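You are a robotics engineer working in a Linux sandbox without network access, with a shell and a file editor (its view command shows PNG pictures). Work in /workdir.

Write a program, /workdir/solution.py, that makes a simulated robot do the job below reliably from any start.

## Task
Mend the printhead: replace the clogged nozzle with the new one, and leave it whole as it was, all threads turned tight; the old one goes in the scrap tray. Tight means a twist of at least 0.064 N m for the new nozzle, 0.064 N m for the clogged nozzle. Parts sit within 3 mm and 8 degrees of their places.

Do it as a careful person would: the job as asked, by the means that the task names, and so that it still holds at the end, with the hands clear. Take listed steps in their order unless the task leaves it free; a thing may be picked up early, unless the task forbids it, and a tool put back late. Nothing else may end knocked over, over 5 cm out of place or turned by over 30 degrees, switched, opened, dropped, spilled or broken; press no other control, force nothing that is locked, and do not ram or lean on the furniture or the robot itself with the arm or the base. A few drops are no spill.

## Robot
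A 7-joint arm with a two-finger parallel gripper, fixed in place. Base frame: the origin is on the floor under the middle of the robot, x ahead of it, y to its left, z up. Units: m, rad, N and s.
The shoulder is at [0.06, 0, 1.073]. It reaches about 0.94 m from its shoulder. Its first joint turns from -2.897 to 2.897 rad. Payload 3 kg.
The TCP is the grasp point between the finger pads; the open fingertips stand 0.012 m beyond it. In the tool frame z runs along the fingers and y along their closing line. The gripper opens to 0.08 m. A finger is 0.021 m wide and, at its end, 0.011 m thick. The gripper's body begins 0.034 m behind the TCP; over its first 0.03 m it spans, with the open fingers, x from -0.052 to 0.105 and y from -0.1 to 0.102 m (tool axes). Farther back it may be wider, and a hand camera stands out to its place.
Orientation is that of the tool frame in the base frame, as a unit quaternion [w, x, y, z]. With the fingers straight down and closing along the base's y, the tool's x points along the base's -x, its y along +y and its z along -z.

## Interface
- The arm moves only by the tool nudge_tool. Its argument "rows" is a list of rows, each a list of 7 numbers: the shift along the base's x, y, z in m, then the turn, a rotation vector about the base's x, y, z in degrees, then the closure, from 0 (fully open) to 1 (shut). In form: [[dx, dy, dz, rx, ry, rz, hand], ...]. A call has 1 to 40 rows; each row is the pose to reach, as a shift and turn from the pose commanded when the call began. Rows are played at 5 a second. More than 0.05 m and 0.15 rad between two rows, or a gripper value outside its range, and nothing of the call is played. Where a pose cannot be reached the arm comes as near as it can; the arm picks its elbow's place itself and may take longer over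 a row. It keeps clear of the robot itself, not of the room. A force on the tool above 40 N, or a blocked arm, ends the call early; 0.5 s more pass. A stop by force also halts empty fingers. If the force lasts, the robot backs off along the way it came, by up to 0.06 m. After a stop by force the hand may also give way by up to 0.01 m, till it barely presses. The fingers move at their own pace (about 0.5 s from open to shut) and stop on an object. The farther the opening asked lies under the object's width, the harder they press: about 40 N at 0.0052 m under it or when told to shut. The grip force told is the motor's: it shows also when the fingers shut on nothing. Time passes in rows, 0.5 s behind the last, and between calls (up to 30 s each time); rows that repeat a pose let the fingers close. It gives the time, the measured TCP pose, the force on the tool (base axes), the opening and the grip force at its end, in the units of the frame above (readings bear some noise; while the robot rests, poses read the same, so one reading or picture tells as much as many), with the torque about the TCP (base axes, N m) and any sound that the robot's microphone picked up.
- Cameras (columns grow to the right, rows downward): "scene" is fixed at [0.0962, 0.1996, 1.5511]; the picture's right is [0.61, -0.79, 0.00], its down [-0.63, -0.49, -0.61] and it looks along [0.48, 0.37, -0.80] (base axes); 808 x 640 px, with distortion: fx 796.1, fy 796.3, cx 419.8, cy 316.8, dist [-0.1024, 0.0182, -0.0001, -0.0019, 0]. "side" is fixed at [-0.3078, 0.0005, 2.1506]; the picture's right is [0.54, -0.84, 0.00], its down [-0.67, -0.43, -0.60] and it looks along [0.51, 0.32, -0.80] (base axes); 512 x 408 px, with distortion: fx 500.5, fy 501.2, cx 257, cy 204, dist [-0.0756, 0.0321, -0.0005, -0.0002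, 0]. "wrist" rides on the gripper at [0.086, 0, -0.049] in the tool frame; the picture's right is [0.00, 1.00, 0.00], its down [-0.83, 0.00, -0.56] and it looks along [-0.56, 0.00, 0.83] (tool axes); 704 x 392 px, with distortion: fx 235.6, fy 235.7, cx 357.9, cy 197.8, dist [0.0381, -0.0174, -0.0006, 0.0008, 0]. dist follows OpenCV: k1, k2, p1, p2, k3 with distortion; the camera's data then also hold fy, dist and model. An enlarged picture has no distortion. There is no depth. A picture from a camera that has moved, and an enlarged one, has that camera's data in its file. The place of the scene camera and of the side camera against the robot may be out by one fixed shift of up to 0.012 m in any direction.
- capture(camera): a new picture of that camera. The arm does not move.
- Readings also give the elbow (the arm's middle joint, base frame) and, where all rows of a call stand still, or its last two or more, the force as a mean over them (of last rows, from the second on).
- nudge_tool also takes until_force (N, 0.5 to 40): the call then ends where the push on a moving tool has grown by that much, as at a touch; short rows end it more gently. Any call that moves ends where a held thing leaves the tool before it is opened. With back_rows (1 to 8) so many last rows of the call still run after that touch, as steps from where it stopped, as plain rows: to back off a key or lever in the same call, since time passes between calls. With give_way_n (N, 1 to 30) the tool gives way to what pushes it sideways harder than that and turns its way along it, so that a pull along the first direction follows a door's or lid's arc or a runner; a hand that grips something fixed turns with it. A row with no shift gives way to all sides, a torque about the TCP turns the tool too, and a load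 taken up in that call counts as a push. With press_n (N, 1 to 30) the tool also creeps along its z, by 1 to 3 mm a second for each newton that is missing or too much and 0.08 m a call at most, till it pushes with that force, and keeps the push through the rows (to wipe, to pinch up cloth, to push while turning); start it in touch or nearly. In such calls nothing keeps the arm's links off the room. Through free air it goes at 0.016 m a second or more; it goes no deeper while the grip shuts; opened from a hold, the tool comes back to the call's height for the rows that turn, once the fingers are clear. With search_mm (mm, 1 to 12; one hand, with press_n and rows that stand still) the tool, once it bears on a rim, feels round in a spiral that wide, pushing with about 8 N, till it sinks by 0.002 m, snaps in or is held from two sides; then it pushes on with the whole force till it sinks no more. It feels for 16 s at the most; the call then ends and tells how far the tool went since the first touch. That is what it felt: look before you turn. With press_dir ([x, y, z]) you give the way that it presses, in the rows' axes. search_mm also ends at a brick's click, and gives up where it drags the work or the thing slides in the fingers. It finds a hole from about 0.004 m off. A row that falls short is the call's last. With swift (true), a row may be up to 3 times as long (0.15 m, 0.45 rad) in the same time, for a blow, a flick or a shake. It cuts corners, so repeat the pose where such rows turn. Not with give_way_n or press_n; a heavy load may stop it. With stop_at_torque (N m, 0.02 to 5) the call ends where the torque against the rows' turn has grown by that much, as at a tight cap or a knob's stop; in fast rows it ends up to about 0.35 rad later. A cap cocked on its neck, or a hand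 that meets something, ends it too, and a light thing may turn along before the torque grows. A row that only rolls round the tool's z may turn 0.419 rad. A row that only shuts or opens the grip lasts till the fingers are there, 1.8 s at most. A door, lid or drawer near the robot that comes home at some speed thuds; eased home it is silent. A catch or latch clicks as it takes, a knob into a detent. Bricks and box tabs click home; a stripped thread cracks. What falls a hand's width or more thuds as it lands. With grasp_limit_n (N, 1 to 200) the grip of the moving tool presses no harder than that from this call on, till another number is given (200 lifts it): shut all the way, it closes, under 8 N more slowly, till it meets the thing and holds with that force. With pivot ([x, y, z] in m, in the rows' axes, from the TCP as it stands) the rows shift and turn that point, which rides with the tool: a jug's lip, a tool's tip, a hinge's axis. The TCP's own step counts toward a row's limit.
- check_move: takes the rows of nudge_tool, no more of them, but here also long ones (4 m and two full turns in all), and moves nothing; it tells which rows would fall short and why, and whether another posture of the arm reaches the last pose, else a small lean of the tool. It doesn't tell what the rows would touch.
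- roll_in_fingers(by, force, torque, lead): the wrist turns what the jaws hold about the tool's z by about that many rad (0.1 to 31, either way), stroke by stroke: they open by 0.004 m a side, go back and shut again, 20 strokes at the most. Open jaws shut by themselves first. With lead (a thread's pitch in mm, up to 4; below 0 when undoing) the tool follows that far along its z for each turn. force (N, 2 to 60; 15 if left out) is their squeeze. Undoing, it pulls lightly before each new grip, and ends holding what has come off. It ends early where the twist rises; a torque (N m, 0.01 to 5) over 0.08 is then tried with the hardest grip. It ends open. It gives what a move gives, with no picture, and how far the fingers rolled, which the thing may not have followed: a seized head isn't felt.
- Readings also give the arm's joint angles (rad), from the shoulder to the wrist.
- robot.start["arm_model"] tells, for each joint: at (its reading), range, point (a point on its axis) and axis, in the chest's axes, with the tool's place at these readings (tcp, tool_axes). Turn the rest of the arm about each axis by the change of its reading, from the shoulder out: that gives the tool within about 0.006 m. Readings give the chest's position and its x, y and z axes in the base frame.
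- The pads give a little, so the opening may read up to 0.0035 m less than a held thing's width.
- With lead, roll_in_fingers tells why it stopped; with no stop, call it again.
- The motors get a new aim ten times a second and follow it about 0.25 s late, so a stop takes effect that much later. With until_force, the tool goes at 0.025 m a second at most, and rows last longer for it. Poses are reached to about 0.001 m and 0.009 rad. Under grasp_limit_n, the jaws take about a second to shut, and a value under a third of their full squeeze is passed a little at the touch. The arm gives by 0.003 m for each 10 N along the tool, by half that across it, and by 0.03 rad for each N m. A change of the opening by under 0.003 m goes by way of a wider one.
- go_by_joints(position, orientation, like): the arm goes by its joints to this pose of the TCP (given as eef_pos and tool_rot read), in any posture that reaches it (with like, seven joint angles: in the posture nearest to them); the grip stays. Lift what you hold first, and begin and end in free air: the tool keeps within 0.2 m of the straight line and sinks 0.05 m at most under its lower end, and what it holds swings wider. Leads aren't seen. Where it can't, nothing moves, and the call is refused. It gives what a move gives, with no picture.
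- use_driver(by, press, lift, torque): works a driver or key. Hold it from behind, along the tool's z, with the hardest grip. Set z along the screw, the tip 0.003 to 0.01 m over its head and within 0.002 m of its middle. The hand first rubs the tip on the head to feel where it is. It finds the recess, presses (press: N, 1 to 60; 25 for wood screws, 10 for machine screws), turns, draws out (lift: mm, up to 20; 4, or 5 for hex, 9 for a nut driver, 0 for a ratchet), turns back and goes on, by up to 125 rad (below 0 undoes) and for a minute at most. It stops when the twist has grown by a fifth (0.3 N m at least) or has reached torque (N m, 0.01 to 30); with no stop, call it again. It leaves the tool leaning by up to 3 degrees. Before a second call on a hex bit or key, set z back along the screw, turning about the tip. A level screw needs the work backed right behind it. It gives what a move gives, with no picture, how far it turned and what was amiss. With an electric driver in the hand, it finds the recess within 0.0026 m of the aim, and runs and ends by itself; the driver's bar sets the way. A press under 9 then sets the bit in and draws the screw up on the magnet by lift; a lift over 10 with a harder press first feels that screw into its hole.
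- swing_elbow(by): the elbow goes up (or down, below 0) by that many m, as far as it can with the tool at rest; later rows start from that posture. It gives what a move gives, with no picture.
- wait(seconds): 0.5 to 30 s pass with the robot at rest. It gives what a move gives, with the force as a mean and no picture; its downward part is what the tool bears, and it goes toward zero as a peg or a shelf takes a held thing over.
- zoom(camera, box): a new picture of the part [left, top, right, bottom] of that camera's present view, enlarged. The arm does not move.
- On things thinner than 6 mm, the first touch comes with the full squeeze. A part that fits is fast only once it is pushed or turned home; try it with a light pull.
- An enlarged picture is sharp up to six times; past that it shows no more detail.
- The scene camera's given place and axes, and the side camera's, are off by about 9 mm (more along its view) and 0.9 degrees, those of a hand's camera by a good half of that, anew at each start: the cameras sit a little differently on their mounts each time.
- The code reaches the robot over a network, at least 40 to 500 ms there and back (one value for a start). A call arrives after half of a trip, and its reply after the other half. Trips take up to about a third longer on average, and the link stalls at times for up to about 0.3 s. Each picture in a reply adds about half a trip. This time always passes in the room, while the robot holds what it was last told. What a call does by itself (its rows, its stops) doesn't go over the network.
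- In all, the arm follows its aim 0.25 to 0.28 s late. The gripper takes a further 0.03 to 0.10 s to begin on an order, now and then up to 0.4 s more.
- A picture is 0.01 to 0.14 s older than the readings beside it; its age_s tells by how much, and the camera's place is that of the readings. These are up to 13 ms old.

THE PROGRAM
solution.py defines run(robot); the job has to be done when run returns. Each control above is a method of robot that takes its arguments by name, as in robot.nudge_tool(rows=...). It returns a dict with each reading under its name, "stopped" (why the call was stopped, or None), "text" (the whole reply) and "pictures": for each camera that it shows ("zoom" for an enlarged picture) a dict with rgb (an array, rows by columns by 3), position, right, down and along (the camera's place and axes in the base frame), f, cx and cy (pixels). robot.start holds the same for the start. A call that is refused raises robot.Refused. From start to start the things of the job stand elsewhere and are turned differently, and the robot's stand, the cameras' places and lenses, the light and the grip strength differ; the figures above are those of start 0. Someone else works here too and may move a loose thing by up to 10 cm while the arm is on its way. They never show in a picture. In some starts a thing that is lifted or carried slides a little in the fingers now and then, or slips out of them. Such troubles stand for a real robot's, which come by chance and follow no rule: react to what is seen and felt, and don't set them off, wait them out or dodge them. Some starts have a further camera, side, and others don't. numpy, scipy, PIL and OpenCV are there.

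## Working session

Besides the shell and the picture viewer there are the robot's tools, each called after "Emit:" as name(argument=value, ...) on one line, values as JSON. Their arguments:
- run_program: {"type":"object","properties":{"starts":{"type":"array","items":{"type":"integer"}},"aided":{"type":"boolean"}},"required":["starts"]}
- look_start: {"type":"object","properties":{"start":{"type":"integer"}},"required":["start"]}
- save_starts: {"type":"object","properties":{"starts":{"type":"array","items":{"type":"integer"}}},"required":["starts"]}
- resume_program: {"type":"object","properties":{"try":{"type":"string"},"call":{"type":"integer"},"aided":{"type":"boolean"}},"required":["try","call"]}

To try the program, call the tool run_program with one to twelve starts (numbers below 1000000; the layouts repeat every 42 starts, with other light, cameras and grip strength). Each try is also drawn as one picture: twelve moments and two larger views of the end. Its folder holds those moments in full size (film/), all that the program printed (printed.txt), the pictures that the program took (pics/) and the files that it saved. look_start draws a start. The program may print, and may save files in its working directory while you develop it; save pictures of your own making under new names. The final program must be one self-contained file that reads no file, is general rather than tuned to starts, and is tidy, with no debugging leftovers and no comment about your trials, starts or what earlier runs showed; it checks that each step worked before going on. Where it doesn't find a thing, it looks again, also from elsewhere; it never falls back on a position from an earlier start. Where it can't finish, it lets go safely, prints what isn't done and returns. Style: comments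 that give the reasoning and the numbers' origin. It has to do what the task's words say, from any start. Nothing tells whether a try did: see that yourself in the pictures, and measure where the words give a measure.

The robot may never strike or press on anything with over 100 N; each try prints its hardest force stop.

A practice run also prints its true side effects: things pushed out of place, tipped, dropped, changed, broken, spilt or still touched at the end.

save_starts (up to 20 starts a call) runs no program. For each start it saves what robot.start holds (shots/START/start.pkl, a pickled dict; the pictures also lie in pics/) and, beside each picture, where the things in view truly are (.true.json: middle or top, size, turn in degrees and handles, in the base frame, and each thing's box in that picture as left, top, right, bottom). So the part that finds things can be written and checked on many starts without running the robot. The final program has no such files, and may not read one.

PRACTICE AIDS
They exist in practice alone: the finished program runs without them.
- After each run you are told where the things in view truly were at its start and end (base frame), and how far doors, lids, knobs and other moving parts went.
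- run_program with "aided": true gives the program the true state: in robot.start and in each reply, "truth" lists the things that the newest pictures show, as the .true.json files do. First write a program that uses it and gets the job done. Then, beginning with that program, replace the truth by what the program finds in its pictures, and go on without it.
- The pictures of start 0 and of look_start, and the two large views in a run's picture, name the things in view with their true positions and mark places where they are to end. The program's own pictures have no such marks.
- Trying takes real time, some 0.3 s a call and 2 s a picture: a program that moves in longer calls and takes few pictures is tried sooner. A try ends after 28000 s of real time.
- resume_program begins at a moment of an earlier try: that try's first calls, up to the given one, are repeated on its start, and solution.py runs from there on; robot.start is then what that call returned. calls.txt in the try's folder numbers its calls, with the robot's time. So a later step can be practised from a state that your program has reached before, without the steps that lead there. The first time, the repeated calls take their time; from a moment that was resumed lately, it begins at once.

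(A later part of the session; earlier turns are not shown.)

View /workdir/c.png

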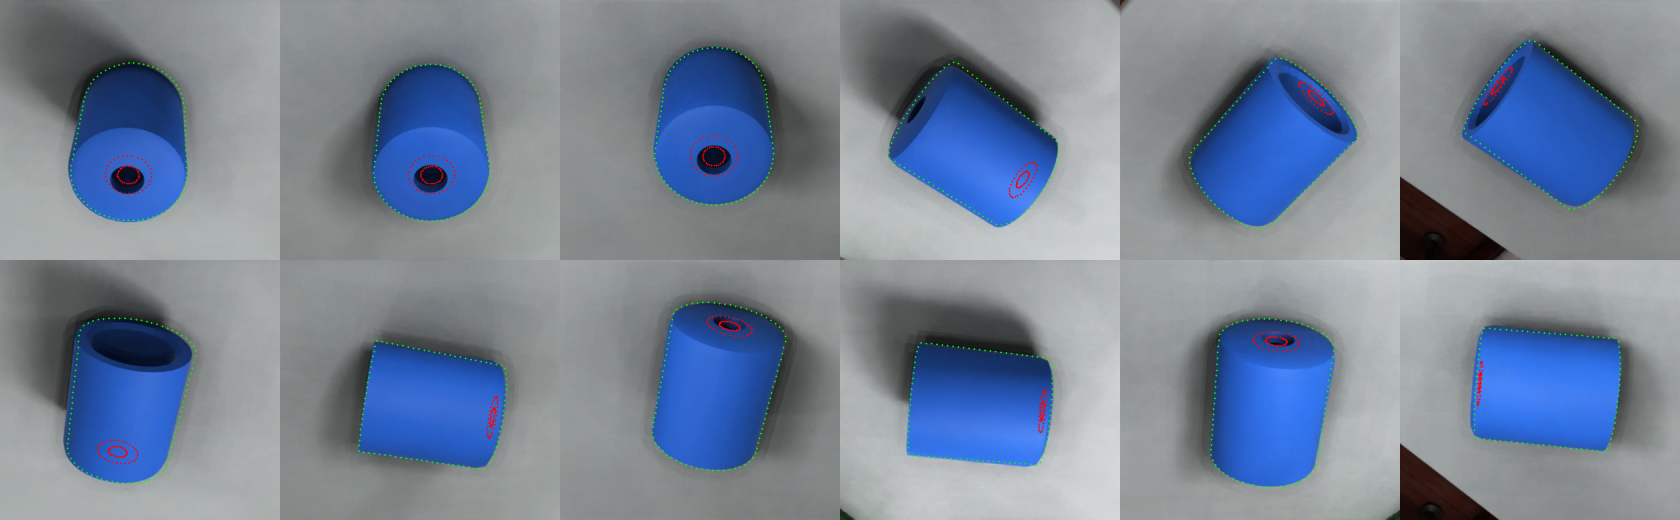

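```bash
cd /workdir; ls; ls dev runs; wc -l dev/p*.py; cat mk.sh; cat dev/p1_arm.py
```

```text
__pycache__
c.png
c2.png
crop.py
dev
dev_old
lg.sh
m0.png
m12.png
m18.png
m24.png
m6.png
mk.sh
pics
runs
shots
solution.py
start0
tab.py
dev:
all.py
base.py
cal.pkl
debug.py
ed.py
fv.py
ld.py
mont.py
p1_arm.py
p2_vision.py
p2b_find.py
p3_map.py
p4_hand.py
p5_job.py
t_cal.py
t_cal2.py
t_check.py
t_end.py
t_guess.py
t_id.py
t_ov.py
t_room.py
t_shape.py
t_sight.py
t_st.py

runs:
003_start0
004_start0
005_start0
006_start0
007_start0
008_start0
009_start0
010_start0
011_start0
012_start0
012_start10
012_start14
012_start15
012_start16
012_start17
012_start2
012_start23
012_start25
012_start3
012_start5
012_start6
013_start14
014_start0
015_start0
016_start0
016_start1
  212 dev/p1_arm.py
  250 dev/p2_vision.py
   46 dev/p2b_find.py
  206 dev/p3_map.py
  356 dev/p4_hand.py
  285 dev/p5_job.py
 1355 total
cd /workdir; cat dev/p1_arm.py dev/p2_vision.py dev/p2b_find.py dev/p3_map.py dev/p4_hand.py dev/p5_job.py > dev/all.py
if [ "$1" = final ]; then cp dev/all.py solution.py; else cat dev/all.py $@ dev/debug.py > solution.py; fi; python3 -m py_compile solution.py && wc -l solution.py
"""Replaces a printhead's clogged nozzle: cover off, old nozzle into the tray, new nozzle in, cover on.

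Everything is measured with the hand's camera, which is first calibrated on the bolted printhead. Each step
is a loop that looks, acts and looks again, so a thing that was moved or has slipped is simply sought anew.
Units are m, rad and N. The parts' sizes were measured on the parts; no place in the room is assumed.
"""
from itertools import combinations

import cv2
import numpy as np
from scipy import ndimage
from scipy.optimize import least_squares
from scipy.spatial import cKDTree
from scipy.spatial.transform import Rotation

X, Y, UP = np.eye(3)

# The arm, from the task's text and robot.start["arm_model"]: the wrist's centre lies 0.207 m behind the
# TCP and 0.088 m beside the tool's axis, and comes no farther from the shoulder than 0.719 m.
SHOULDER = np.array([0.06, 0.0, 1.073])
WRIST_BACK, WRIST_ASIDE, STRETCH = 0.207, 0.088, 0.719
ROLLS = (-1.8, 3.35)  # the last joint's range, less 0.3 rad at each end
FULL_OPENING = 0.08
FINGERTIP = 0.012


class Setback(Exception):
    """A move didn't end as planned; its step looks again and starts over."""


class GiveUp(Exception):
    """A step can't be finished; the text says why."""


# ---------------------------------------------------------------------------------------------- geometry

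def unit(v):
    return np.asarray(v, float) / np.linalg.norm(v)


def flat(angle):
    return np.array([np.cos(angle), np.sin(angle), 0.0])


def apart(p, q):
    """The distance as seen from above."""
    return np.linalg.norm((np.asarray(p) - q)[..., :2], axis=-1)


def angle_between(a, b):
    return np.arctan2(np.linalg.norm(np.cross(a, b)), a @ b)


def bearing(p):
    """The direction in which the shoulder sees a point."""
    return np.arctan2(p[1] - SHOULDER[1], p[0] - SHOULDER[0])


def wrap(angle):
    return (angle + np.pi) % (2 * np.pi) - np.pi


def across(axis):
    """Two unit vectors at right angles to the axis and to each other."""
    u = unit(np.cross(axis, X if abs(axis[0]) < 0.8 else Y))
    return u, np.cross(axis, u)


def turn_between(a, b):
    """The smallest rotation that takes the direction a to the direction b."""
    axis = np.cross(a, b)
    return Rotation.from_rotvec(angle_between(a, b) * (unit(axis) if np.linalg.norm(axis) > 1e-9 else across(a)[0]))


def tool_down(yaw, pitch=0.0):
    """Fingers down with the camera on the side `yaw`, then tipped about the closing line (above 0: camera up)."""
    x = flat(yaw)
    return Rotation.from_matrix(np.column_stack([x, np.cross(-UP, x), -UP])) * Rotation.from_rotvec(pitch * Y)


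def roll_and_lean(p, rot):
    """Splits a tool pose into its roll and its lean. The roll is 0 with the camera on the robot's side. It is
    about minus the last joint's angle, so it is wrapped about the middle of that joint's range."""
    lean = turn_between(-UP, rot.apply(UP))
    x = (lean.inv() * rot).apply(X)
    middle = np.mean(ROLLS)
    return wrap(np.arctan2(x[1], x[0]) - bearing(p) - np.pi - middle) + middle, lean.as_rotvec()


def tool_rolled(p, roll, lean=0.0):
    """The reverse, with the wrist leaning toward the robot."""
    return Rotation.from_rotvec(lean * flat(bearing(p) - np.pi / 2)) * tool_down(bearing(p) + np.pi + roll)


def spare_reach(p, rot):
    """How far the arm is from full stretch in this pose."""
    z = rot.apply(UP)
    d = p - WRIST_BACK * z - SHOULDER
    along = d @ z
    return STRETCH - np.hypot(along, np.linalg.norm(d - along * z) - WRIST_ASIDE)


def within_reach(p, rot):
    """The pose, drawn toward the robot as far as is needed."""
    return p - flat(bearing(p)) * 1.15 * max(0.0, 0.003 - spare_reach(p, rot)), rot


def line(start, end, step=0.03):
    """Poses along a straight line; the roll goes the way that keeps the last joint inside its range."""
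    (roll0, lean0), (roll1, lean1) = roll_and_lean(*start), roll_and_lean(*end)
    yaw = bearing(start[0]) + np.pi + roll0
    swing = wrap(bearing(end[0]) - bearing(start[0])) + roll1 - roll0
    turn = abs(swing) + np.linalg.norm(lean1 - lean0)
    count = int(np.ceil(max(np.linalg.norm(end[0] - start[0]) / step, turn / 0.13, 1)))  # a row may turn 0.15 rad
    return [(start[0] + t * (end[0] - start[0]),
             Rotation.from_rotvec(lean0 + t * (lean1 - lean0)) * tool_down(yaw + t * swing))
            for t in np.arange(1, count + 1) / count]


class Pose:
    """Where a round thing is. Its axis points to its closed end or tip."""

    def __init__(self, p, rot=None):
        self.p, self.rot = np.array(p, float), Rotation.identity() if rot is None else rot
        self.axis = self.rot.apply(UP)

    def place(self, points):
        return self.p + self.rot.apply(points)

    def seen_from(self, p, rot):
        return Pose(rot.inv().apply(self.p - p), rot.inv() * self.rot)

    def carried_by(self, p, rot):
        return Pose(p + rot.apply(self.p), rot * self.rot)


# --------------------------------------------------------------------------------------------------- arm

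class Arm:
    """Moves to poses in the base frame. Rows are counted from the measured pose, so each move also makes up
    for what the one before fell short by."""

    def __init__(self, robot):
        self.robot = robot
        self.closure = 0.0
        self.take(robot.start)

    def take(self, reply):
        self.p = np.array(reply["eef_pos"], float)
        w, x, y, z = reply["tool_rot"]
        self.rot = Rotation.from_quat([x, y, z, w])
        self.opening = reply["opening"]
        self.stopped = reply.get("stopped")
        return reply

    @property
    def pose(self):
        return self.p, self.rot

    def rows(self, poses, origin):
        rows, before = [], np.zeros(3)
        for p, rot in poses:
            turn = (rot * origin[1].inv()).as_rotvec(degrees=True)
            if turn @ before < -90 ** 2:  # past a half turn, a rotation vector flips
                turn -= 360 * unit(turn)
            rows.append([*map(float, p - origin[0]), *map(float, turn), self.closure])
            before = turn
        return rows

    def can_reach(self, p, rot):
        """Asks about the last part of the way too: a steep lean can run a wrist joint into its end."""
        above = within_reach(p + 0.05 * UP, rot)
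        poses = line(self.pose, above)[::-3][::-1] + [(p, rot)]
        return not self.robot.check_move(rows=self.rows(poses, self.pose)).get("would fall short")

    def play(self, poses, **options):
        """Plays poses as rows; tells whether all of them were played."""
        origin = self.pose
        while poses:
            part, poses = poses[:40], poses[40:]
            self.take(self.robot.nudge_tool(rows=self.rows(part, origin), **options))
            if self.stopped:
                return False
            origin = part[-1]
        return True

    def move(self, p, rot=None, step=0.03, **options):
        return self.play(line(self.pose, (p, self.rot if rot is None else rot), step), **options)

    def stay(self, rows, **options):
        return self.play([self.pose] * rows, **options)

    def settle(self, p, rot):
        """Long moves end 1 or 2 mm off, short ones within 0.4 mm."""
        for _ in range(3):
            if np.linalg.norm(self.p - p) < 0.0004 and (self.rot * rot.inv()).magnitude() < 0.007:
                break
            if not self.move(p, rot):
                break

    def open_to(self, width):
        self.closure = float(np.clip(1 - width / FULL_OPENING, 0, 1))
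        self.stay(2)

    def grip(self, force):
        self.closure = 1.0
        self.stay(3, grasp_limit_n=force)

    def roll(self, **how):
        reply = self.take(self.robot.roll_in_fingers(**how))
        self.closure = float(np.clip(1 - self.opening / FULL_OPENING, 0, 1))
        return reply
```

```bash
cd /workdir; cat dev/p2_vision.py dev/p2b_find.py
```

```text
# ---------------------------------------------------------------------------------------------- pictures

class Lens:
    """What is learnt about one camera during the run: its colour cast and how it sits on its mount."""

    def __init__(self):
        self.gain = self.grey = None
        self.shift = np.zeros(6)  # in the camera's own axes: 3 in m, then a rotation vector

    def balance(self, rgb):
        """Table and walls are grey and fill most of a wide picture, so its median colour is the cast."""
        pixels = rgb[::4, ::4].reshape(-1, 3).astype(float)
        grey = np.median(pixels[pixels.min(axis=1) >= min(45, np.median(pixels.min(axis=1)))], axis=0) + 1
        self.grey = grey.mean()
        self.gain = (self.grey / grey).astype(np.float32)


class View:
    """One picture, freed of distortion and colour cast."""

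    def __init__(self, picture, lens, fingers=None):
        self.lens, self.fingers = lens, fingers
        self.f, self.centre = float(picture["f"]), np.array([picture["cx"], picture["cy"]], float)
        self.given_p = np.array(picture["position"], float)
        self.given_rot = Rotation.from_matrix(np.column_stack([picture[k] for k in ("right", "down", "along")]))
        rgb = np.ascontiguousarray(picture["rgb"], np.uint8)
        if lens.gain is None:
            lens.balance(rgb)
        if picture.get("dist") is not None:
            lens_matrix = np.array([[self.f, 0, self.centre[0]], [0, picture["fy"], self.centre[1]], [0, 0, 1]])
            ideal = lens_matrix.copy()
            ideal[1, 1] = self.f
            rgb = cv2.undistort(rgb, lens_matrix, np.array(picture["dist"], float), None, ideal)
        self.rgb = cv2.GaussianBlur(rgb.astype(np.float32), (0, 0), 0.6) * lens.gain
        self.size = np.array(rgb.shape[1::-1])
        self.masks = {}

    def pose(self):
        shift = self.lens.shift
        return (self.given_p + self.given_rot.apply(shift[:3]),
                (self.given_rot * Rotation.from_rotvec(shift[3:])).as_matrix())

    def project(self, points):
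        p, axes = self.pose()
        local = (np.asarray(points) - p) @ axes
        return self.centre + self.f * local[..., :2] / np.maximum(local[..., 2:], 1e-3)

    def depth(self, point):
        p, axes = self.pose()
        return (point - p) @ axes[:, 2]

    def rays(self, pixels):
        xy = (np.asarray(pixels, float) - self.centre) / self.f
        return np.concatenate([xy, np.ones_like(xy[..., :1])], axis=-1) @ self.pose()[1].T

    def at_height(self, pixels, z):
        p, rays = self.pose()[0], self.rays(pixels)
        return p + rays * ((z - p[2]) / np.minimum(rays[..., 2:], -1e-3))

    def within(self, pixels, margin=0):
        return np.all((pixels >= margin) & (pixels <= self.size - 1 - margin), axis=-1)

    def mask(self, colour):
        if colour not in self.masks:
            r, g, b = np.moveaxis(self.rgb, 2, 0)
            self.masks[colour] = COLOURS[colour](r, g, b, self.lens.grey).astype(np.uint8)
        return self.masks[colour]

    def hand_mask(self):
        """Where the fingers stand in the picture, with a margin for the camera's error."""
        if "hand" not in self.masks:
            mask = np.zeros(self.size[::-1], np.uint8)
            if self.fingers is not None:
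                for part in self.fingers:
                    cv2.fillConvexPoly(mask, cv2.convexHull(np.int32(self.project(part).clip(-9000, 9000))), 1)
            self.masks["hand"] = mask
        return self.masks["hand"]

    def shows(self, points):
        """Which points lie in the picture and not behind the fingers."""
        pixels = self.project(points)
        columns, rows = np.moveaxis(np.clip(pixels, 0, self.size - 1).astype(int), -1, 0)
        return self.within(pixels, 4) & (self.hand_mask()[rows, columns] == 0)

    def blobs(self, colour, least=6):
        """The middle, the area and the pixels of each patch of a colour."""
        mask = cv2.morphologyEx(self.mask(colour), cv2.MORPH_CLOSE, np.ones((3, 3), np.uint8))
        count, labels, stats, middles = cv2.connectedComponentsWithStats(mask)
        return [(middles[i], stats[i, 4], np.argwhere(labels == i)[:, ::-1])
                for i in range(1, count) if stats[i, 4] >= least]


# Ratios of the channels hold in light and shade alike; the small offsets keep grain in the dark out.
COLOURS = {
    "blue": lambda r, g, b, grey: (b > 1.7 * r + 6) & (b > 1.25 * g + 4),
    "brass": lambda r, g, b, grey: (r > 1.4 * b + 8) & (g > 1.25 * b + 4) & (g > 0.52 * r) & (g < 1.05 * r),
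    "dark": lambda r, g, b, grey: (np.maximum(r, g) < 0.36 * grey) & (b < r + 3),
    "red": lambda r, g, b, grey: (r > 2.1 * g + 12) & (r > 2.1 * b + 12),
    "green": lambda r, g, b, grey: (g > 1.45 * r + 5) & (g > 1.45 * b + 5),
}


def sample(image, pixels):
    pixels = np.asarray(pixels, np.float32)
    return cv2.remap(image, pixels[..., 0], pixels[..., 1], cv2.INTER_LINEAR, borderMode=cv2.BORDER_REPLICATE)


# ------------------------------------------------------------------------------------------ round things

def rings(part, count=60):
    angles = np.linspace(0, 2 * np.pi, count, endpoint=False)
    return np.array([[r * np.cos(a), r * np.sin(a), h] for h, r in part for a in angles])


class Shape:
    """A thing turned about an axis. Its convex parts are lists of (height along the axis, radius); `plain` parts
    lack its colour. It is gripped with `force` N, with the TCP `hold` m up its axis."""

    def __init__(self, name, colour, parts, plain, hold, force):
        self.name, self.colour, self.hold, self.force = name, colour, hold, force
        self.points = [rings(part) for part in parts]
        self.body = np.vstack([rings(np.linspace(part[0], part[-1], 6), 16) for part in parts + plain])
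        self.radius = max(r for part in parts for _, r in part)
        self.top = self.body[:, 2].max()
        self.extent = np.linalg.norm(np.vstack(self.points), axis=1).max()
        # The height of the coloured patch's middle, seen from the side.
        areas = [(part[-1][0] - part[0][0]) * (part[0][1] + part[-1][1]) for part in parts]
        self.middle = np.average([(part[0][0] + part[-1][0]) / 2 for part in parts], weights=areas)


# A nozzle's heights count from the middle of its ribbed head, the cover's from its own middle.
HEAD = [(-0.006, 0.0077), (0.006, 0.0077)]
TIP = [(0.006, 0.0041), (0.009, 0.0037), (0.0148, 0.0005)]
STEM = [(-0.026, 0.0025), (-0.006, 0.0025)]
# Held 8 mm above the head's middle, a seated nozzle leaves 2 mm between fingertips and heater.
NEW = Shape("new nozzle", "brass", [HEAD, TIP], [STEM], hold=0.008, force=25)
OLD = Shape("clogged nozzle", "dark", [HEAD, TIP, STEM], [], hold=0.008, force=25)
# The cover comes off at about 4 N, so 20 N hold it without crushing it.
COVER = Shape("cover", "blue", [[(-0.0196, 0.0170), (0.0193, 0.0163)]], [], hold=0.007, force=20)


def hulls(shape, pose, view):
    result = []
    for points in shape.points:
        world = pose.place(points)
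        pixels = view.project(world).astype(np.float32)
        order = cv2.convexHull(pixels, returnPoints=False).ravel()
        result.append((points[order], pixels[order]))
    return result


def overlap(shape, pose, view):
    """How well the thing's silhouette and its colour around it agree (1 is best), where the fingers hide neither."""
    drawn, near = np.zeros((2, *view.size[::-1]), np.uint8)
    for _, pixels in hulls(shape, pose, view):
        cv2.fillConvexPoly(drawn, np.int32(pixels.clip(-9000, 9000) * 8), 1, shift=3)
    radius = 1.15 * shape.extent * view.f / max(view.depth(pose.p), 0.02)
    cv2.circle(near, [int(n) for n in view.project(pose.p).clip(-9000, 9000)], int(radius), 1, -1)
    shown, patch = 1 - view.hand_mask(), view.mask(shape.colour) & near
    return np.count_nonzero(drawn & patch & shown) / max(1, np.count_nonzero((drawn | patch) & shown))


def outline(shape, pose, view, count=90):
    """Points of the thing (in its own axes) that lie on its silhouette, and the outward normals in the picture."""
    parts, found = hulls(shape, pose, view), []
    for i, (points, pixels) in enumerate(parts):
        edges = np.roll(pixels, -1, axis=0) - pixels
        lengths = np.linalg.norm(edges, axis=1) + 1e-9
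        ends = np.cumsum(lengths)
        way = (np.arange(count) + 0.5) / count * ends[-1]
        k = np.searchsorted(ends, way)
        t = (1 - (ends[k] - way) / lengths[k])[:, None]
        spots = pixels[k] + t * edges[k]
        normals = edges[k, ::-1] * [1, -1] / lengths[k, None]
        normals *= np.sign(((spots - pixels.mean(axis=0)) * normals).sum(axis=1, keepdims=True))
        keep = [all(cv2.pointPolygonTest(other, tuple(map(float, s)), True) < -1
                    for j, (_, other) in enumerate(parts) if j != i) for s in spots]
        found.append(np.hstack([points[k] + t * (np.roll(points, -1, axis=0)[k] - points[k]), normals])[keep])
    found = np.vstack(found)
    return found[:, :3], found[:, 3:]


def edge_matches(shape, pose, view, reach):
    """Looks across the outline, `reach` m each way, for the place where the thing's colour ends."""
    points, normals = outline(shape, pose, view)
    pixels = view.project(pose.place(points))
    scale = view.f / view.depth(pose.p)
    half = int(np.clip(reach * scale, 4, 150)) + 3
    steps = np.arange(-half, half + 1)
    lines = pixels[:, None] + steps[None, :, None] * normals[:, None]
    inside = sample(view.mask(shape.colour).astype(np.float32), lines)
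    ends = (inside[:, 1:-4] > 0.5) & (inside[:, 2:-3] > 0.5) & (inside[:, 3:-2] <= 0.5) & (inside[:, 5:] <= 0.5)
    k = np.where(ends, np.abs(steps[2:-3]), 999).argmin(axis=1)
    good = ends[np.arange(len(k)), k]
    # The mask's border depends on the threshold; the steepest change of colour beside it doesn't.
    fine = steps[2:-3][k][:, None] + np.arange(-3, 4.01, 0.5)
    colours = sample(view.rgb, pixels[:, None] + fine[..., None] * normals[:, None])
    slope = np.linalg.norm(colours[:, 2:] - colours[:, :-2], axis=2)
    weight = np.maximum(slope - 0.5 * slope.max(axis=1, keepdims=True), 0) + 1e-9
    targets = pixels + normals * ((weight * fine[:, 1:-1]).sum(axis=1) / weight.sum(axis=1))[:, None]
    good &= view.within(targets, 3) & (sample(view.hand_mask(), targets[None])[0] == 0)
    return points[good], normals[good], targets[good], scale, len(points)


def fit(shape, pose, views, basis, reach=0.006, lens=None):
    """Fits a pose to the silhouettes in several views. `basis` lists the free motions as (shift, turn, spread):
    the spread is how far off the first guess may be. With a lens, its place on the hand is fitted too.
    Gives the pose and the share of the outline that was found within 0.4 mm or a pixel."""
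    shifts, turns, spread = (np.array([b[i] for b in basis], float) for i in range(3))
    if lens is not None:
        spread = np.concatenate([spread, [0.005] * 3, [0.008] * 3])  # the errors that the task's text names
    first_shift = lens.shift.copy() if lens is not None else None
    x, n, share = np.zeros(len(spread)), len(basis), 0.0

    def posed(x):
        x = x * spread
        if lens is not None:
            lens.shift = first_shift + x[n:]
        return Pose(pose.p + x[:n] @ shifts, Rotation.from_rotvec(x[:n] @ turns) * pose.rot)

    for narrowing in (1, 0.7, 0.4, 0.2, 0.1, 0.1):
        matches = [edge_matches(shape, posed(x), v, reach * narrowing) for v in views]
        if sum(len(m[0]) for m in matches) < 15:
            return posed(x), 0.0

        def misses(x):
            now = posed(x)
            return np.concatenate([((v.project(now.place(points)) - targets) * normals).sum(axis=1) / scale
                                   for v, (points, normals, targets, scale, _) in zip(views, matches) if len(points)])

        noise = max(0.3 * reach * narrowing, 0.00025)

        def cost(x):
            r = misses(x) / noise
            return np.concatenate([np.sign(r) * np.sqrt(np.log1p(r * r)), x])

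        x = least_squares(cost, x, diff_step=None, max_nfev=12).x
        limit = np.concatenate([np.full(len(m[0]), max(0.0004, 1 / m[3])) for m in matches])
        share = (np.abs(misses(x)) < limit).sum() / sum(m[4] for m in matches)
    return posed(x), share


def shifts_along(axes, spread):
    return [(a, np.zeros(3), spread) for a in axes]


def turns_about(axes, spread):
    return [(np.zeros(3), a, spread) for a in axes]


def cover_guesses(views):
    """Places that an upright cover would have to stand at to give each blue patch its size, the likeliest first.
    The cards show covers too, but their outlines fit worse and they don't agree between the cameras."""
    found = []
    for view in views:
        eye, axes = view.pose()
        for middle, area, _ in view.blobs("blue", 25):
            ray = unit(view.rays(middle))
            seen = 4 * COVER.radius * COVER.top * np.hypot(*ray[:2]) + np.pi * COVER.radius ** 2 * abs(ray[2])
            pose = Pose(eye + ray * view.f * np.sqrt(seen / area / (ray @ axes[:, 2]) ** 3))
            if np.linalg.norm(pose.p - SHOULDER) < 1.15 and pose.p[2] < SHOULDER[2]:
                found.append((overlap(COVER, pose, view), pose.p))
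    score = [fit + 0.05 * sum(np.linalg.norm(p - q) < 0.07 for _, q in found) for fit, p in found]
    return [found[i][1] for i in np.argsort(score)[::-1] if found[i][0] > 0.5]


def sightings(shape, views):
    """Points at which patches of the thing's colour and about its size meet, with the number of views that agree."""
    rays = []
    for i, view in enumerate(views):
        eye, axes = view.pose()
        for middle, area, _ in view.blobs(shape.colour):
            ray = unit(view.rays(middle))
            rays.append((i, eye, ray, area * (ray @ axes[:, 2]) ** 3 / view.f ** 2))
    met = []
    for k, (i, eye, ray, size) in enumerate(rays):
        for j, other_eye, other_ray, other_size in rays[:k]:
            if i == j or ray @ other_ray > 0.998:
                continue
            far = np.linalg.lstsq(np.column_stack([ray, -other_ray]), other_eye - eye, rcond=None)[0]
            a, b = eye + far[0] * ray, other_eye + far[1] * other_ray
            # A thing half hidden shows less than its end face; aslant, it shows about twice that.
            shares = np.array([size, other_size]) * far ** 2 / (np.pi * shape.radius ** 2)
            if far.min() > 0.04 and np.linalg.norm(a - b) < 0.003 + 0.3 * shape.radius \
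                    and 0.2 < shares.min() and shares.max() < 3:
                met.append(((a + b) / 2, {i, j}))
    result = []
    while met:
        near = [[np.linalg.norm(p - q) < 0.012 for q, _ in met] for p, _ in met]
        group = max(near, key=sum)
        members = [m for m, inside in zip(met, group) if inside]
        result.append((np.median([p for p, _ in members], axis=0), len(set().union(*(v for _, v in members)))))
        met = [m for m, inside in zip(met, group) if not inside]
    return result
```

```bash
cd /workdir; cat dev/p3_map.py
```

```text
# ------------------------------------------------------------------------------------------- the surroundings

def box_corners(xs, ys, zs):
    return np.array([[x, y, z] for x in xs for y in ys for z in zs])


def finger_parts(opening):
    """The fingers as the hand's camera shows them, in the tool frame: pads and flaring shanks, with 1 mm to spare."""
    parts = []
    for side in (-1, 1):
        def slab(half_width, inner, outer, zs):
            return box_corners((-half_width, half_width), side * (opening / 2 + np.array([inner, outer])), zs)
        parts.append(slab(0.0095, -0.0005, 0.0135, (0.0102, -0.0098)))
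        parts.append(np.vstack([slab(0.0105, 0.006, 0.0145, [-0.007]), slab(0.0115, 0.011, 0.028, [-0.022]),
                                slab(0.0115, 0.004, 0.028, [-0.036])]))
    return parts


def edge_points(views, table):
    """Points in space on the edges that the first view shows: each level plane is tried in turn, and a pixel
    lies on the one that makes the other views agree with it best. Plain surfaces give no points."""
    first = views[0]
    eye = first.pose()[0]
    width, height = (int(n) for n in first.size)
    corners = np.float32([[0.2, 0.1], [0.8, 0.1], [0.8, 0.6], [0.2, 0.6]]) * np.float32(first.size)
    base = max(np.linalg.norm(v.pose()[0] - eye) for v in views)
    # Steps of about a pixel of parallax, from the floor to 0.12 m under the camera.
    inverse = np.arange(1 / eye[2], 1 / 0.12, 0.8 / (first.f * base))

    def detail(view):
        # Shadows move with the arm, so only the fine detail is compared.
        image = np.sqrt(view.rgb + 4)
        return image - cv2.GaussianBlur(image, (0, 0), 4)

    reference, others = detail(first), [(v, detail(v), 1 - v.hand_mask()) for v in views[1:]]
    slope = np.hypot(*(cv2.Sobel(reference, -1, *d, scale=1 / 8) for d in ((1, 0), (0, 1)))).max(axis=2)
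    clear = cv2.erode(1 - first.hand_mask(), np.ones((7, 7), np.uint8), borderValue=0)
    rows, columns = np.nonzero((slope > 0.16) & (clear > 0))
    costs = np.full((len(inverse), len(rows)), 9.0, np.float32)
    flags = cv2.WARP_INVERSE_MAP | cv2.INTER_LINEAR
    for i, z in enumerate(eye[2] - 1 / inverse):
        total, count = np.zeros(len(rows)), np.zeros(len(rows))
        for view, image, shown in others:
            warp = cv2.getPerspectiveTransform(corners, np.float32(view.project(first.at_height(corners, z))))
            difference = cv2.absdiff(cv2.warpPerspective(image, warp, (width, height), flags=flags), reference)
            valid = cv2.warpPerspective(shown, warp, (width, height), flags=cv2.WARP_INVERSE_MAP)[rows, columns]
            total += cv2.blur(difference, (5, 5))[rows, columns].mean(axis=1) * valid
            count += valid
        costs[i] = np.where(count >= 2, total / np.maximum(count, 1), 9.0)
    best, each = costs.argmin(axis=0).clip(1, len(inverse) - 2), np.arange(len(rows))
    low, before, after = costs[best, each], costs[best - 1, each], costs[best + 1, each]
    rival = np.where(np.abs(np.arange(len(inverse))[:, None] - best) > 3, costs, 9.0).min(axis=0)
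    contrast = cv2.blur(np.abs(reference), (5, 5))[rows, columns].mean(axis=1)
    sure = (low < 0.65 * rival) & (low < 0.6 * contrast) & (np.maximum(before, after) < 9)
    between = (0.5 * (before - after) / np.maximum(before + after - 2 * low, 1e-6)).clip(-0.5, 0.5)
    z = eye[2] - 1 / (inverse[best] + between * (inverse[1] - inverse[0]))
    points = first.at_height(np.column_stack([columns, rows])[sure], z[sure, None])
    return points[points[:, 2] > table - 0.02]


def cards(points, table):
    """A card shows only its print, and that in part. Large leaning planes are filled in, up to a card's 0.27 m."""
    points, random = points[points[:, 2] > table + 0.03], np.random.default_rng(0)
    while len(points) > 400:
        a, b, c = points[random.integers(len(points), size=(3, 200))]
        normals = np.cross(b - a, c - a) + 1e-12
        normals /= np.linalg.norm(normals, axis=1, keepdims=True)
        close = np.abs(points @ normals.T - (a * normals).sum(axis=1)) < 0.004
        inside = close[:, close.sum(axis=0).argmax()]
        card, points = points[inside], points[~inside]
        middle = card.mean(axis=0)
        normal = np.linalg.svd(card - middle, full_matrices=False)[2][2]
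        if len(card) < 400 or abs(normal[2]) > 0.7:
            return
        sideways = unit(np.cross(normal, UP))
        slope = np.cross(sideways, normal) / np.cross(sideways, normal)[2]
        # A card's print covers well over 100 squares of 1 cm; a row of things that lie in one plane by chance doesn't.
        squares = np.unique(np.round(np.column_stack([(card - middle) @ sideways, card[:, 2]]) * 100), axis=0)
        columns, counts = np.unique(squares[:, 0], return_counts=True)
        columns = columns[counts >= 3] / 100
        if counts[counts >= 3].sum() > 100 and abs(normal[2]) > 0.15:
            spots = box_corners(np.arange(columns[0] - 0.02, columns[-1] + 0.02, 0.004), np.arange(0, 0.27, 0.006), [0])
            yield middle + spots[:, :1] * sideways + (spots[:, 1:2] + table - middle[2]) * slope


def surface(xs, ys, zs, step):
    """Points all over a box."""
    grid = box_corners(*(np.linspace(a, b, int(np.ceil(abs(b - a) / step)) + 1) for a, b in (xs, ys, zs)))
    return grid[np.any(np.isclose(grid, grid.min(axis=0)) | np.isclose(grid, grid.max(axis=0)), axis=1)]


# The hand in the tool frame, with the task's spans: its body, the camera, and the wrist behind them.
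HAND = np.vstack([surface((-0.052, 0.04), (-0.06, 0.06), (-0.1, -0.034), 0.01),
                  surface((-0.035, 0.035), (-0.102, 0.102), (-0.12, -0.034), 0.01),
                  surface((0.04, 0.105), (-0.025, 0.025), (-0.09, -0.034), 0.01),
                  surface((-0.055, 0.055), (-0.055, 0.055), (-0.27, -0.12), 0.03)])


def finger_points(opening):
    return np.vstack([surface((-0.0105, 0.0105), side * (opening / 2 + np.array(ys)), zs, 0.005)
                      for side in (-1, 1) for ys, zs in (((0, 0.012), (-0.009, FINGERTIP)),
                                                         ((0.005, 0.02), (-0.016, -0.009)),
                                                         ((0.005, 0.027), (-0.034, -0.02)))])


class Room:
    """What stands on the table around the printhead. Each known point is taken as the top of a column."""

    CELL, CELLS, LEVEL, LEVELS = 0.003, 340, 0.004, 80

    def __init__(self, middle, table):
        self.middle, self.table = middle, table
        self.corner = middle[:2] - self.CELL * self.CELLS / 2
        self.points = np.zeros((0, 3))
        self.fixed = np.zeros((0, 3))
        self.free = self.beside = None

    def cells(self, points):
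        return tuple(np.clip(np.round((points[:, :2] - self.corner) / self.CELL).astype(int), 0, self.CELLS - 1).T)

    def plane(self, z):
        """The middles of all cells at a height."""
        xs, ys = np.meshgrid(*(c + self.CELL * np.arange(self.CELLS) for c in self.corner), indexing="ij")
        return np.dstack([xs, ys, np.full_like(xs, z)])

    def update(self, views):
        """Takes in a survey; what it can't see stays as it was."""
        first = views[0]
        points = edge_points(views, self.table)
        points = points[points[:, 2] > self.table + 0.006]  # lower ones are the table's own grain and shadows
        if len(points):
            points = points[cKDTree(points).query_ball_point(points, 0.007, return_length=True) >= 6]
        old = self.points[~first.shows(self.points)]
        self.points, self.beside = np.vstack([old, points, *cards(points, self.table)]), None
        self.free = self.bare_table(first)

    def bare_table(self, view):
        """For each cell, how far it is from anything that isn't plain grey table top."""
        plane = self.plane(self.table)
        colour = np.log(cv2.GaussianBlur(sample(view.rgb, view.project(plane)), (0, 0), 1) + 8)
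        slope = np.hypot(*(cv2.Sobel(colour, -1, *d, scale=1 / 8) for d in ((1, 0), (0, 1)))).max(axis=2)
        plain = (slope < 0.022) & (np.ptp(colour, axis=2) < 0.3) & view.shows(plane)
        labels, _ = ndimage.label(ndimage.binary_opening(plain, iterations=2))
        near = apart(plane, self.middle) < 0.15
        table = 1 + np.bincount(labels[near], minlength=2)[1:].argmax()
        return ndimage.distance_transform_edt(labels == table) * self.CELL

    def add(self, points):
        self.points, self.beside = np.vstack([self.points, points]), None

    def erase(self, points):
        """Takes a thing out, with the 7 mm by which a survey's points scatter about it."""
        self.points, self.beside = self.points[cKDTree(points).query(self.points)[0] > 0.007], None

    def build(self):
        points = np.vstack([self.points, self.fixed])
        heights = np.zeros((self.CELLS, self.CELLS), np.float32)
        np.maximum.at(heights, self.cells(points), points[:, 2] - self.table)
        levels = (np.uint8(heights < self.LEVEL * (k + 0.5)) for k in range(self.LEVELS))
        self.beside = self.CELL * np.array([cv2.distanceTransform(empty, cv2.DIST_L2, 5) for empty in levels])

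    def gap(self, points):
        """The least distance, up to 0.03 m, from these points to anything that stands on the table."""
        if self.beside is None:
            self.build()
        down = np.arange(8)[:, None]
        levels = np.floor((points[:, 2] - self.table) / self.LEVEL).astype(int) - down
        beside = self.beside[(levels.clip(0, self.LEVELS - 1), *self.cells(points))]
        return min(0.03, np.hypot(beside, down * self.LEVEL).min())


class Tray:
    """The scrap tray: 0.1 by 0.085 m, its rim 0.022 m and its floor 0.004 m above the table."""

    HALF, RIM, FLOOR = np.array([0.05, 0.0425]), 0.022, 0.004

    def __init__(self, middle, yaw):
        self.pose = Pose(middle, Rotation.from_rotvec(yaw * UP))
        x, y = self.HALF
        box = surface((-x, x), (-y, y), (0.008, self.RIM), 0.004)
        self.walls = self.pose.place(box[np.any(np.isclose(np.abs(box[:, :2]), self.HALF), axis=1)])

    @classmethod
    def seen_in(cls, views, room):
        """The red patch of the tray's size, seen from above at half its height; a part of it may be hidden."""
        plane = room.plane(room.table + cls.RIM / 2)
        shown = np.array([view.shows(plane) for view in views])
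        red = np.array([sample(view.mask("red"), view.project(plane)) > 0 for view in views]) & shown
        labels, count = ndimage.label(ndimage.binary_closing(2 * red.sum(axis=0) > shown.sum(axis=0), iterations=2))
        for label in 1 + np.argsort(-np.bincount(labels.ravel())[1:])[:3]:
            corners = cv2.boxPoints(cv2.minAreaRect(np.float32(plane[labels == label][:, :2])))
            short, long = sorted(np.diff(corners[:3], axis=0), key=np.linalg.norm)
            if np.all(np.abs(np.linalg.norm([long, short], axis=1) - 2 * cls.HALF - 0.004) < 0.018):
                return cls([*corners.mean(axis=0), room.table], np.arctan2(long[1], long[0]))
        return None

    def holds(self, points):
        local = self.pose.rot.inv().apply(points - self.pose.p)
        return np.all(np.abs(local[:, :2]) < self.HALF + 0.003) and local[:, 2].min() < self.RIM - 0.008

    def still_there(self, view):
        floor = self.pose.place(box_corners(*(np.linspace(-h, h, 12) * 0.85 for h in self.HALF), [self.RIM / 2]))
        floor = floor[view.shows(floor)]
        return len(floor) < 20 or sample(view.mask("red"), view.project(floor)[None]).mean() > 0.75
```

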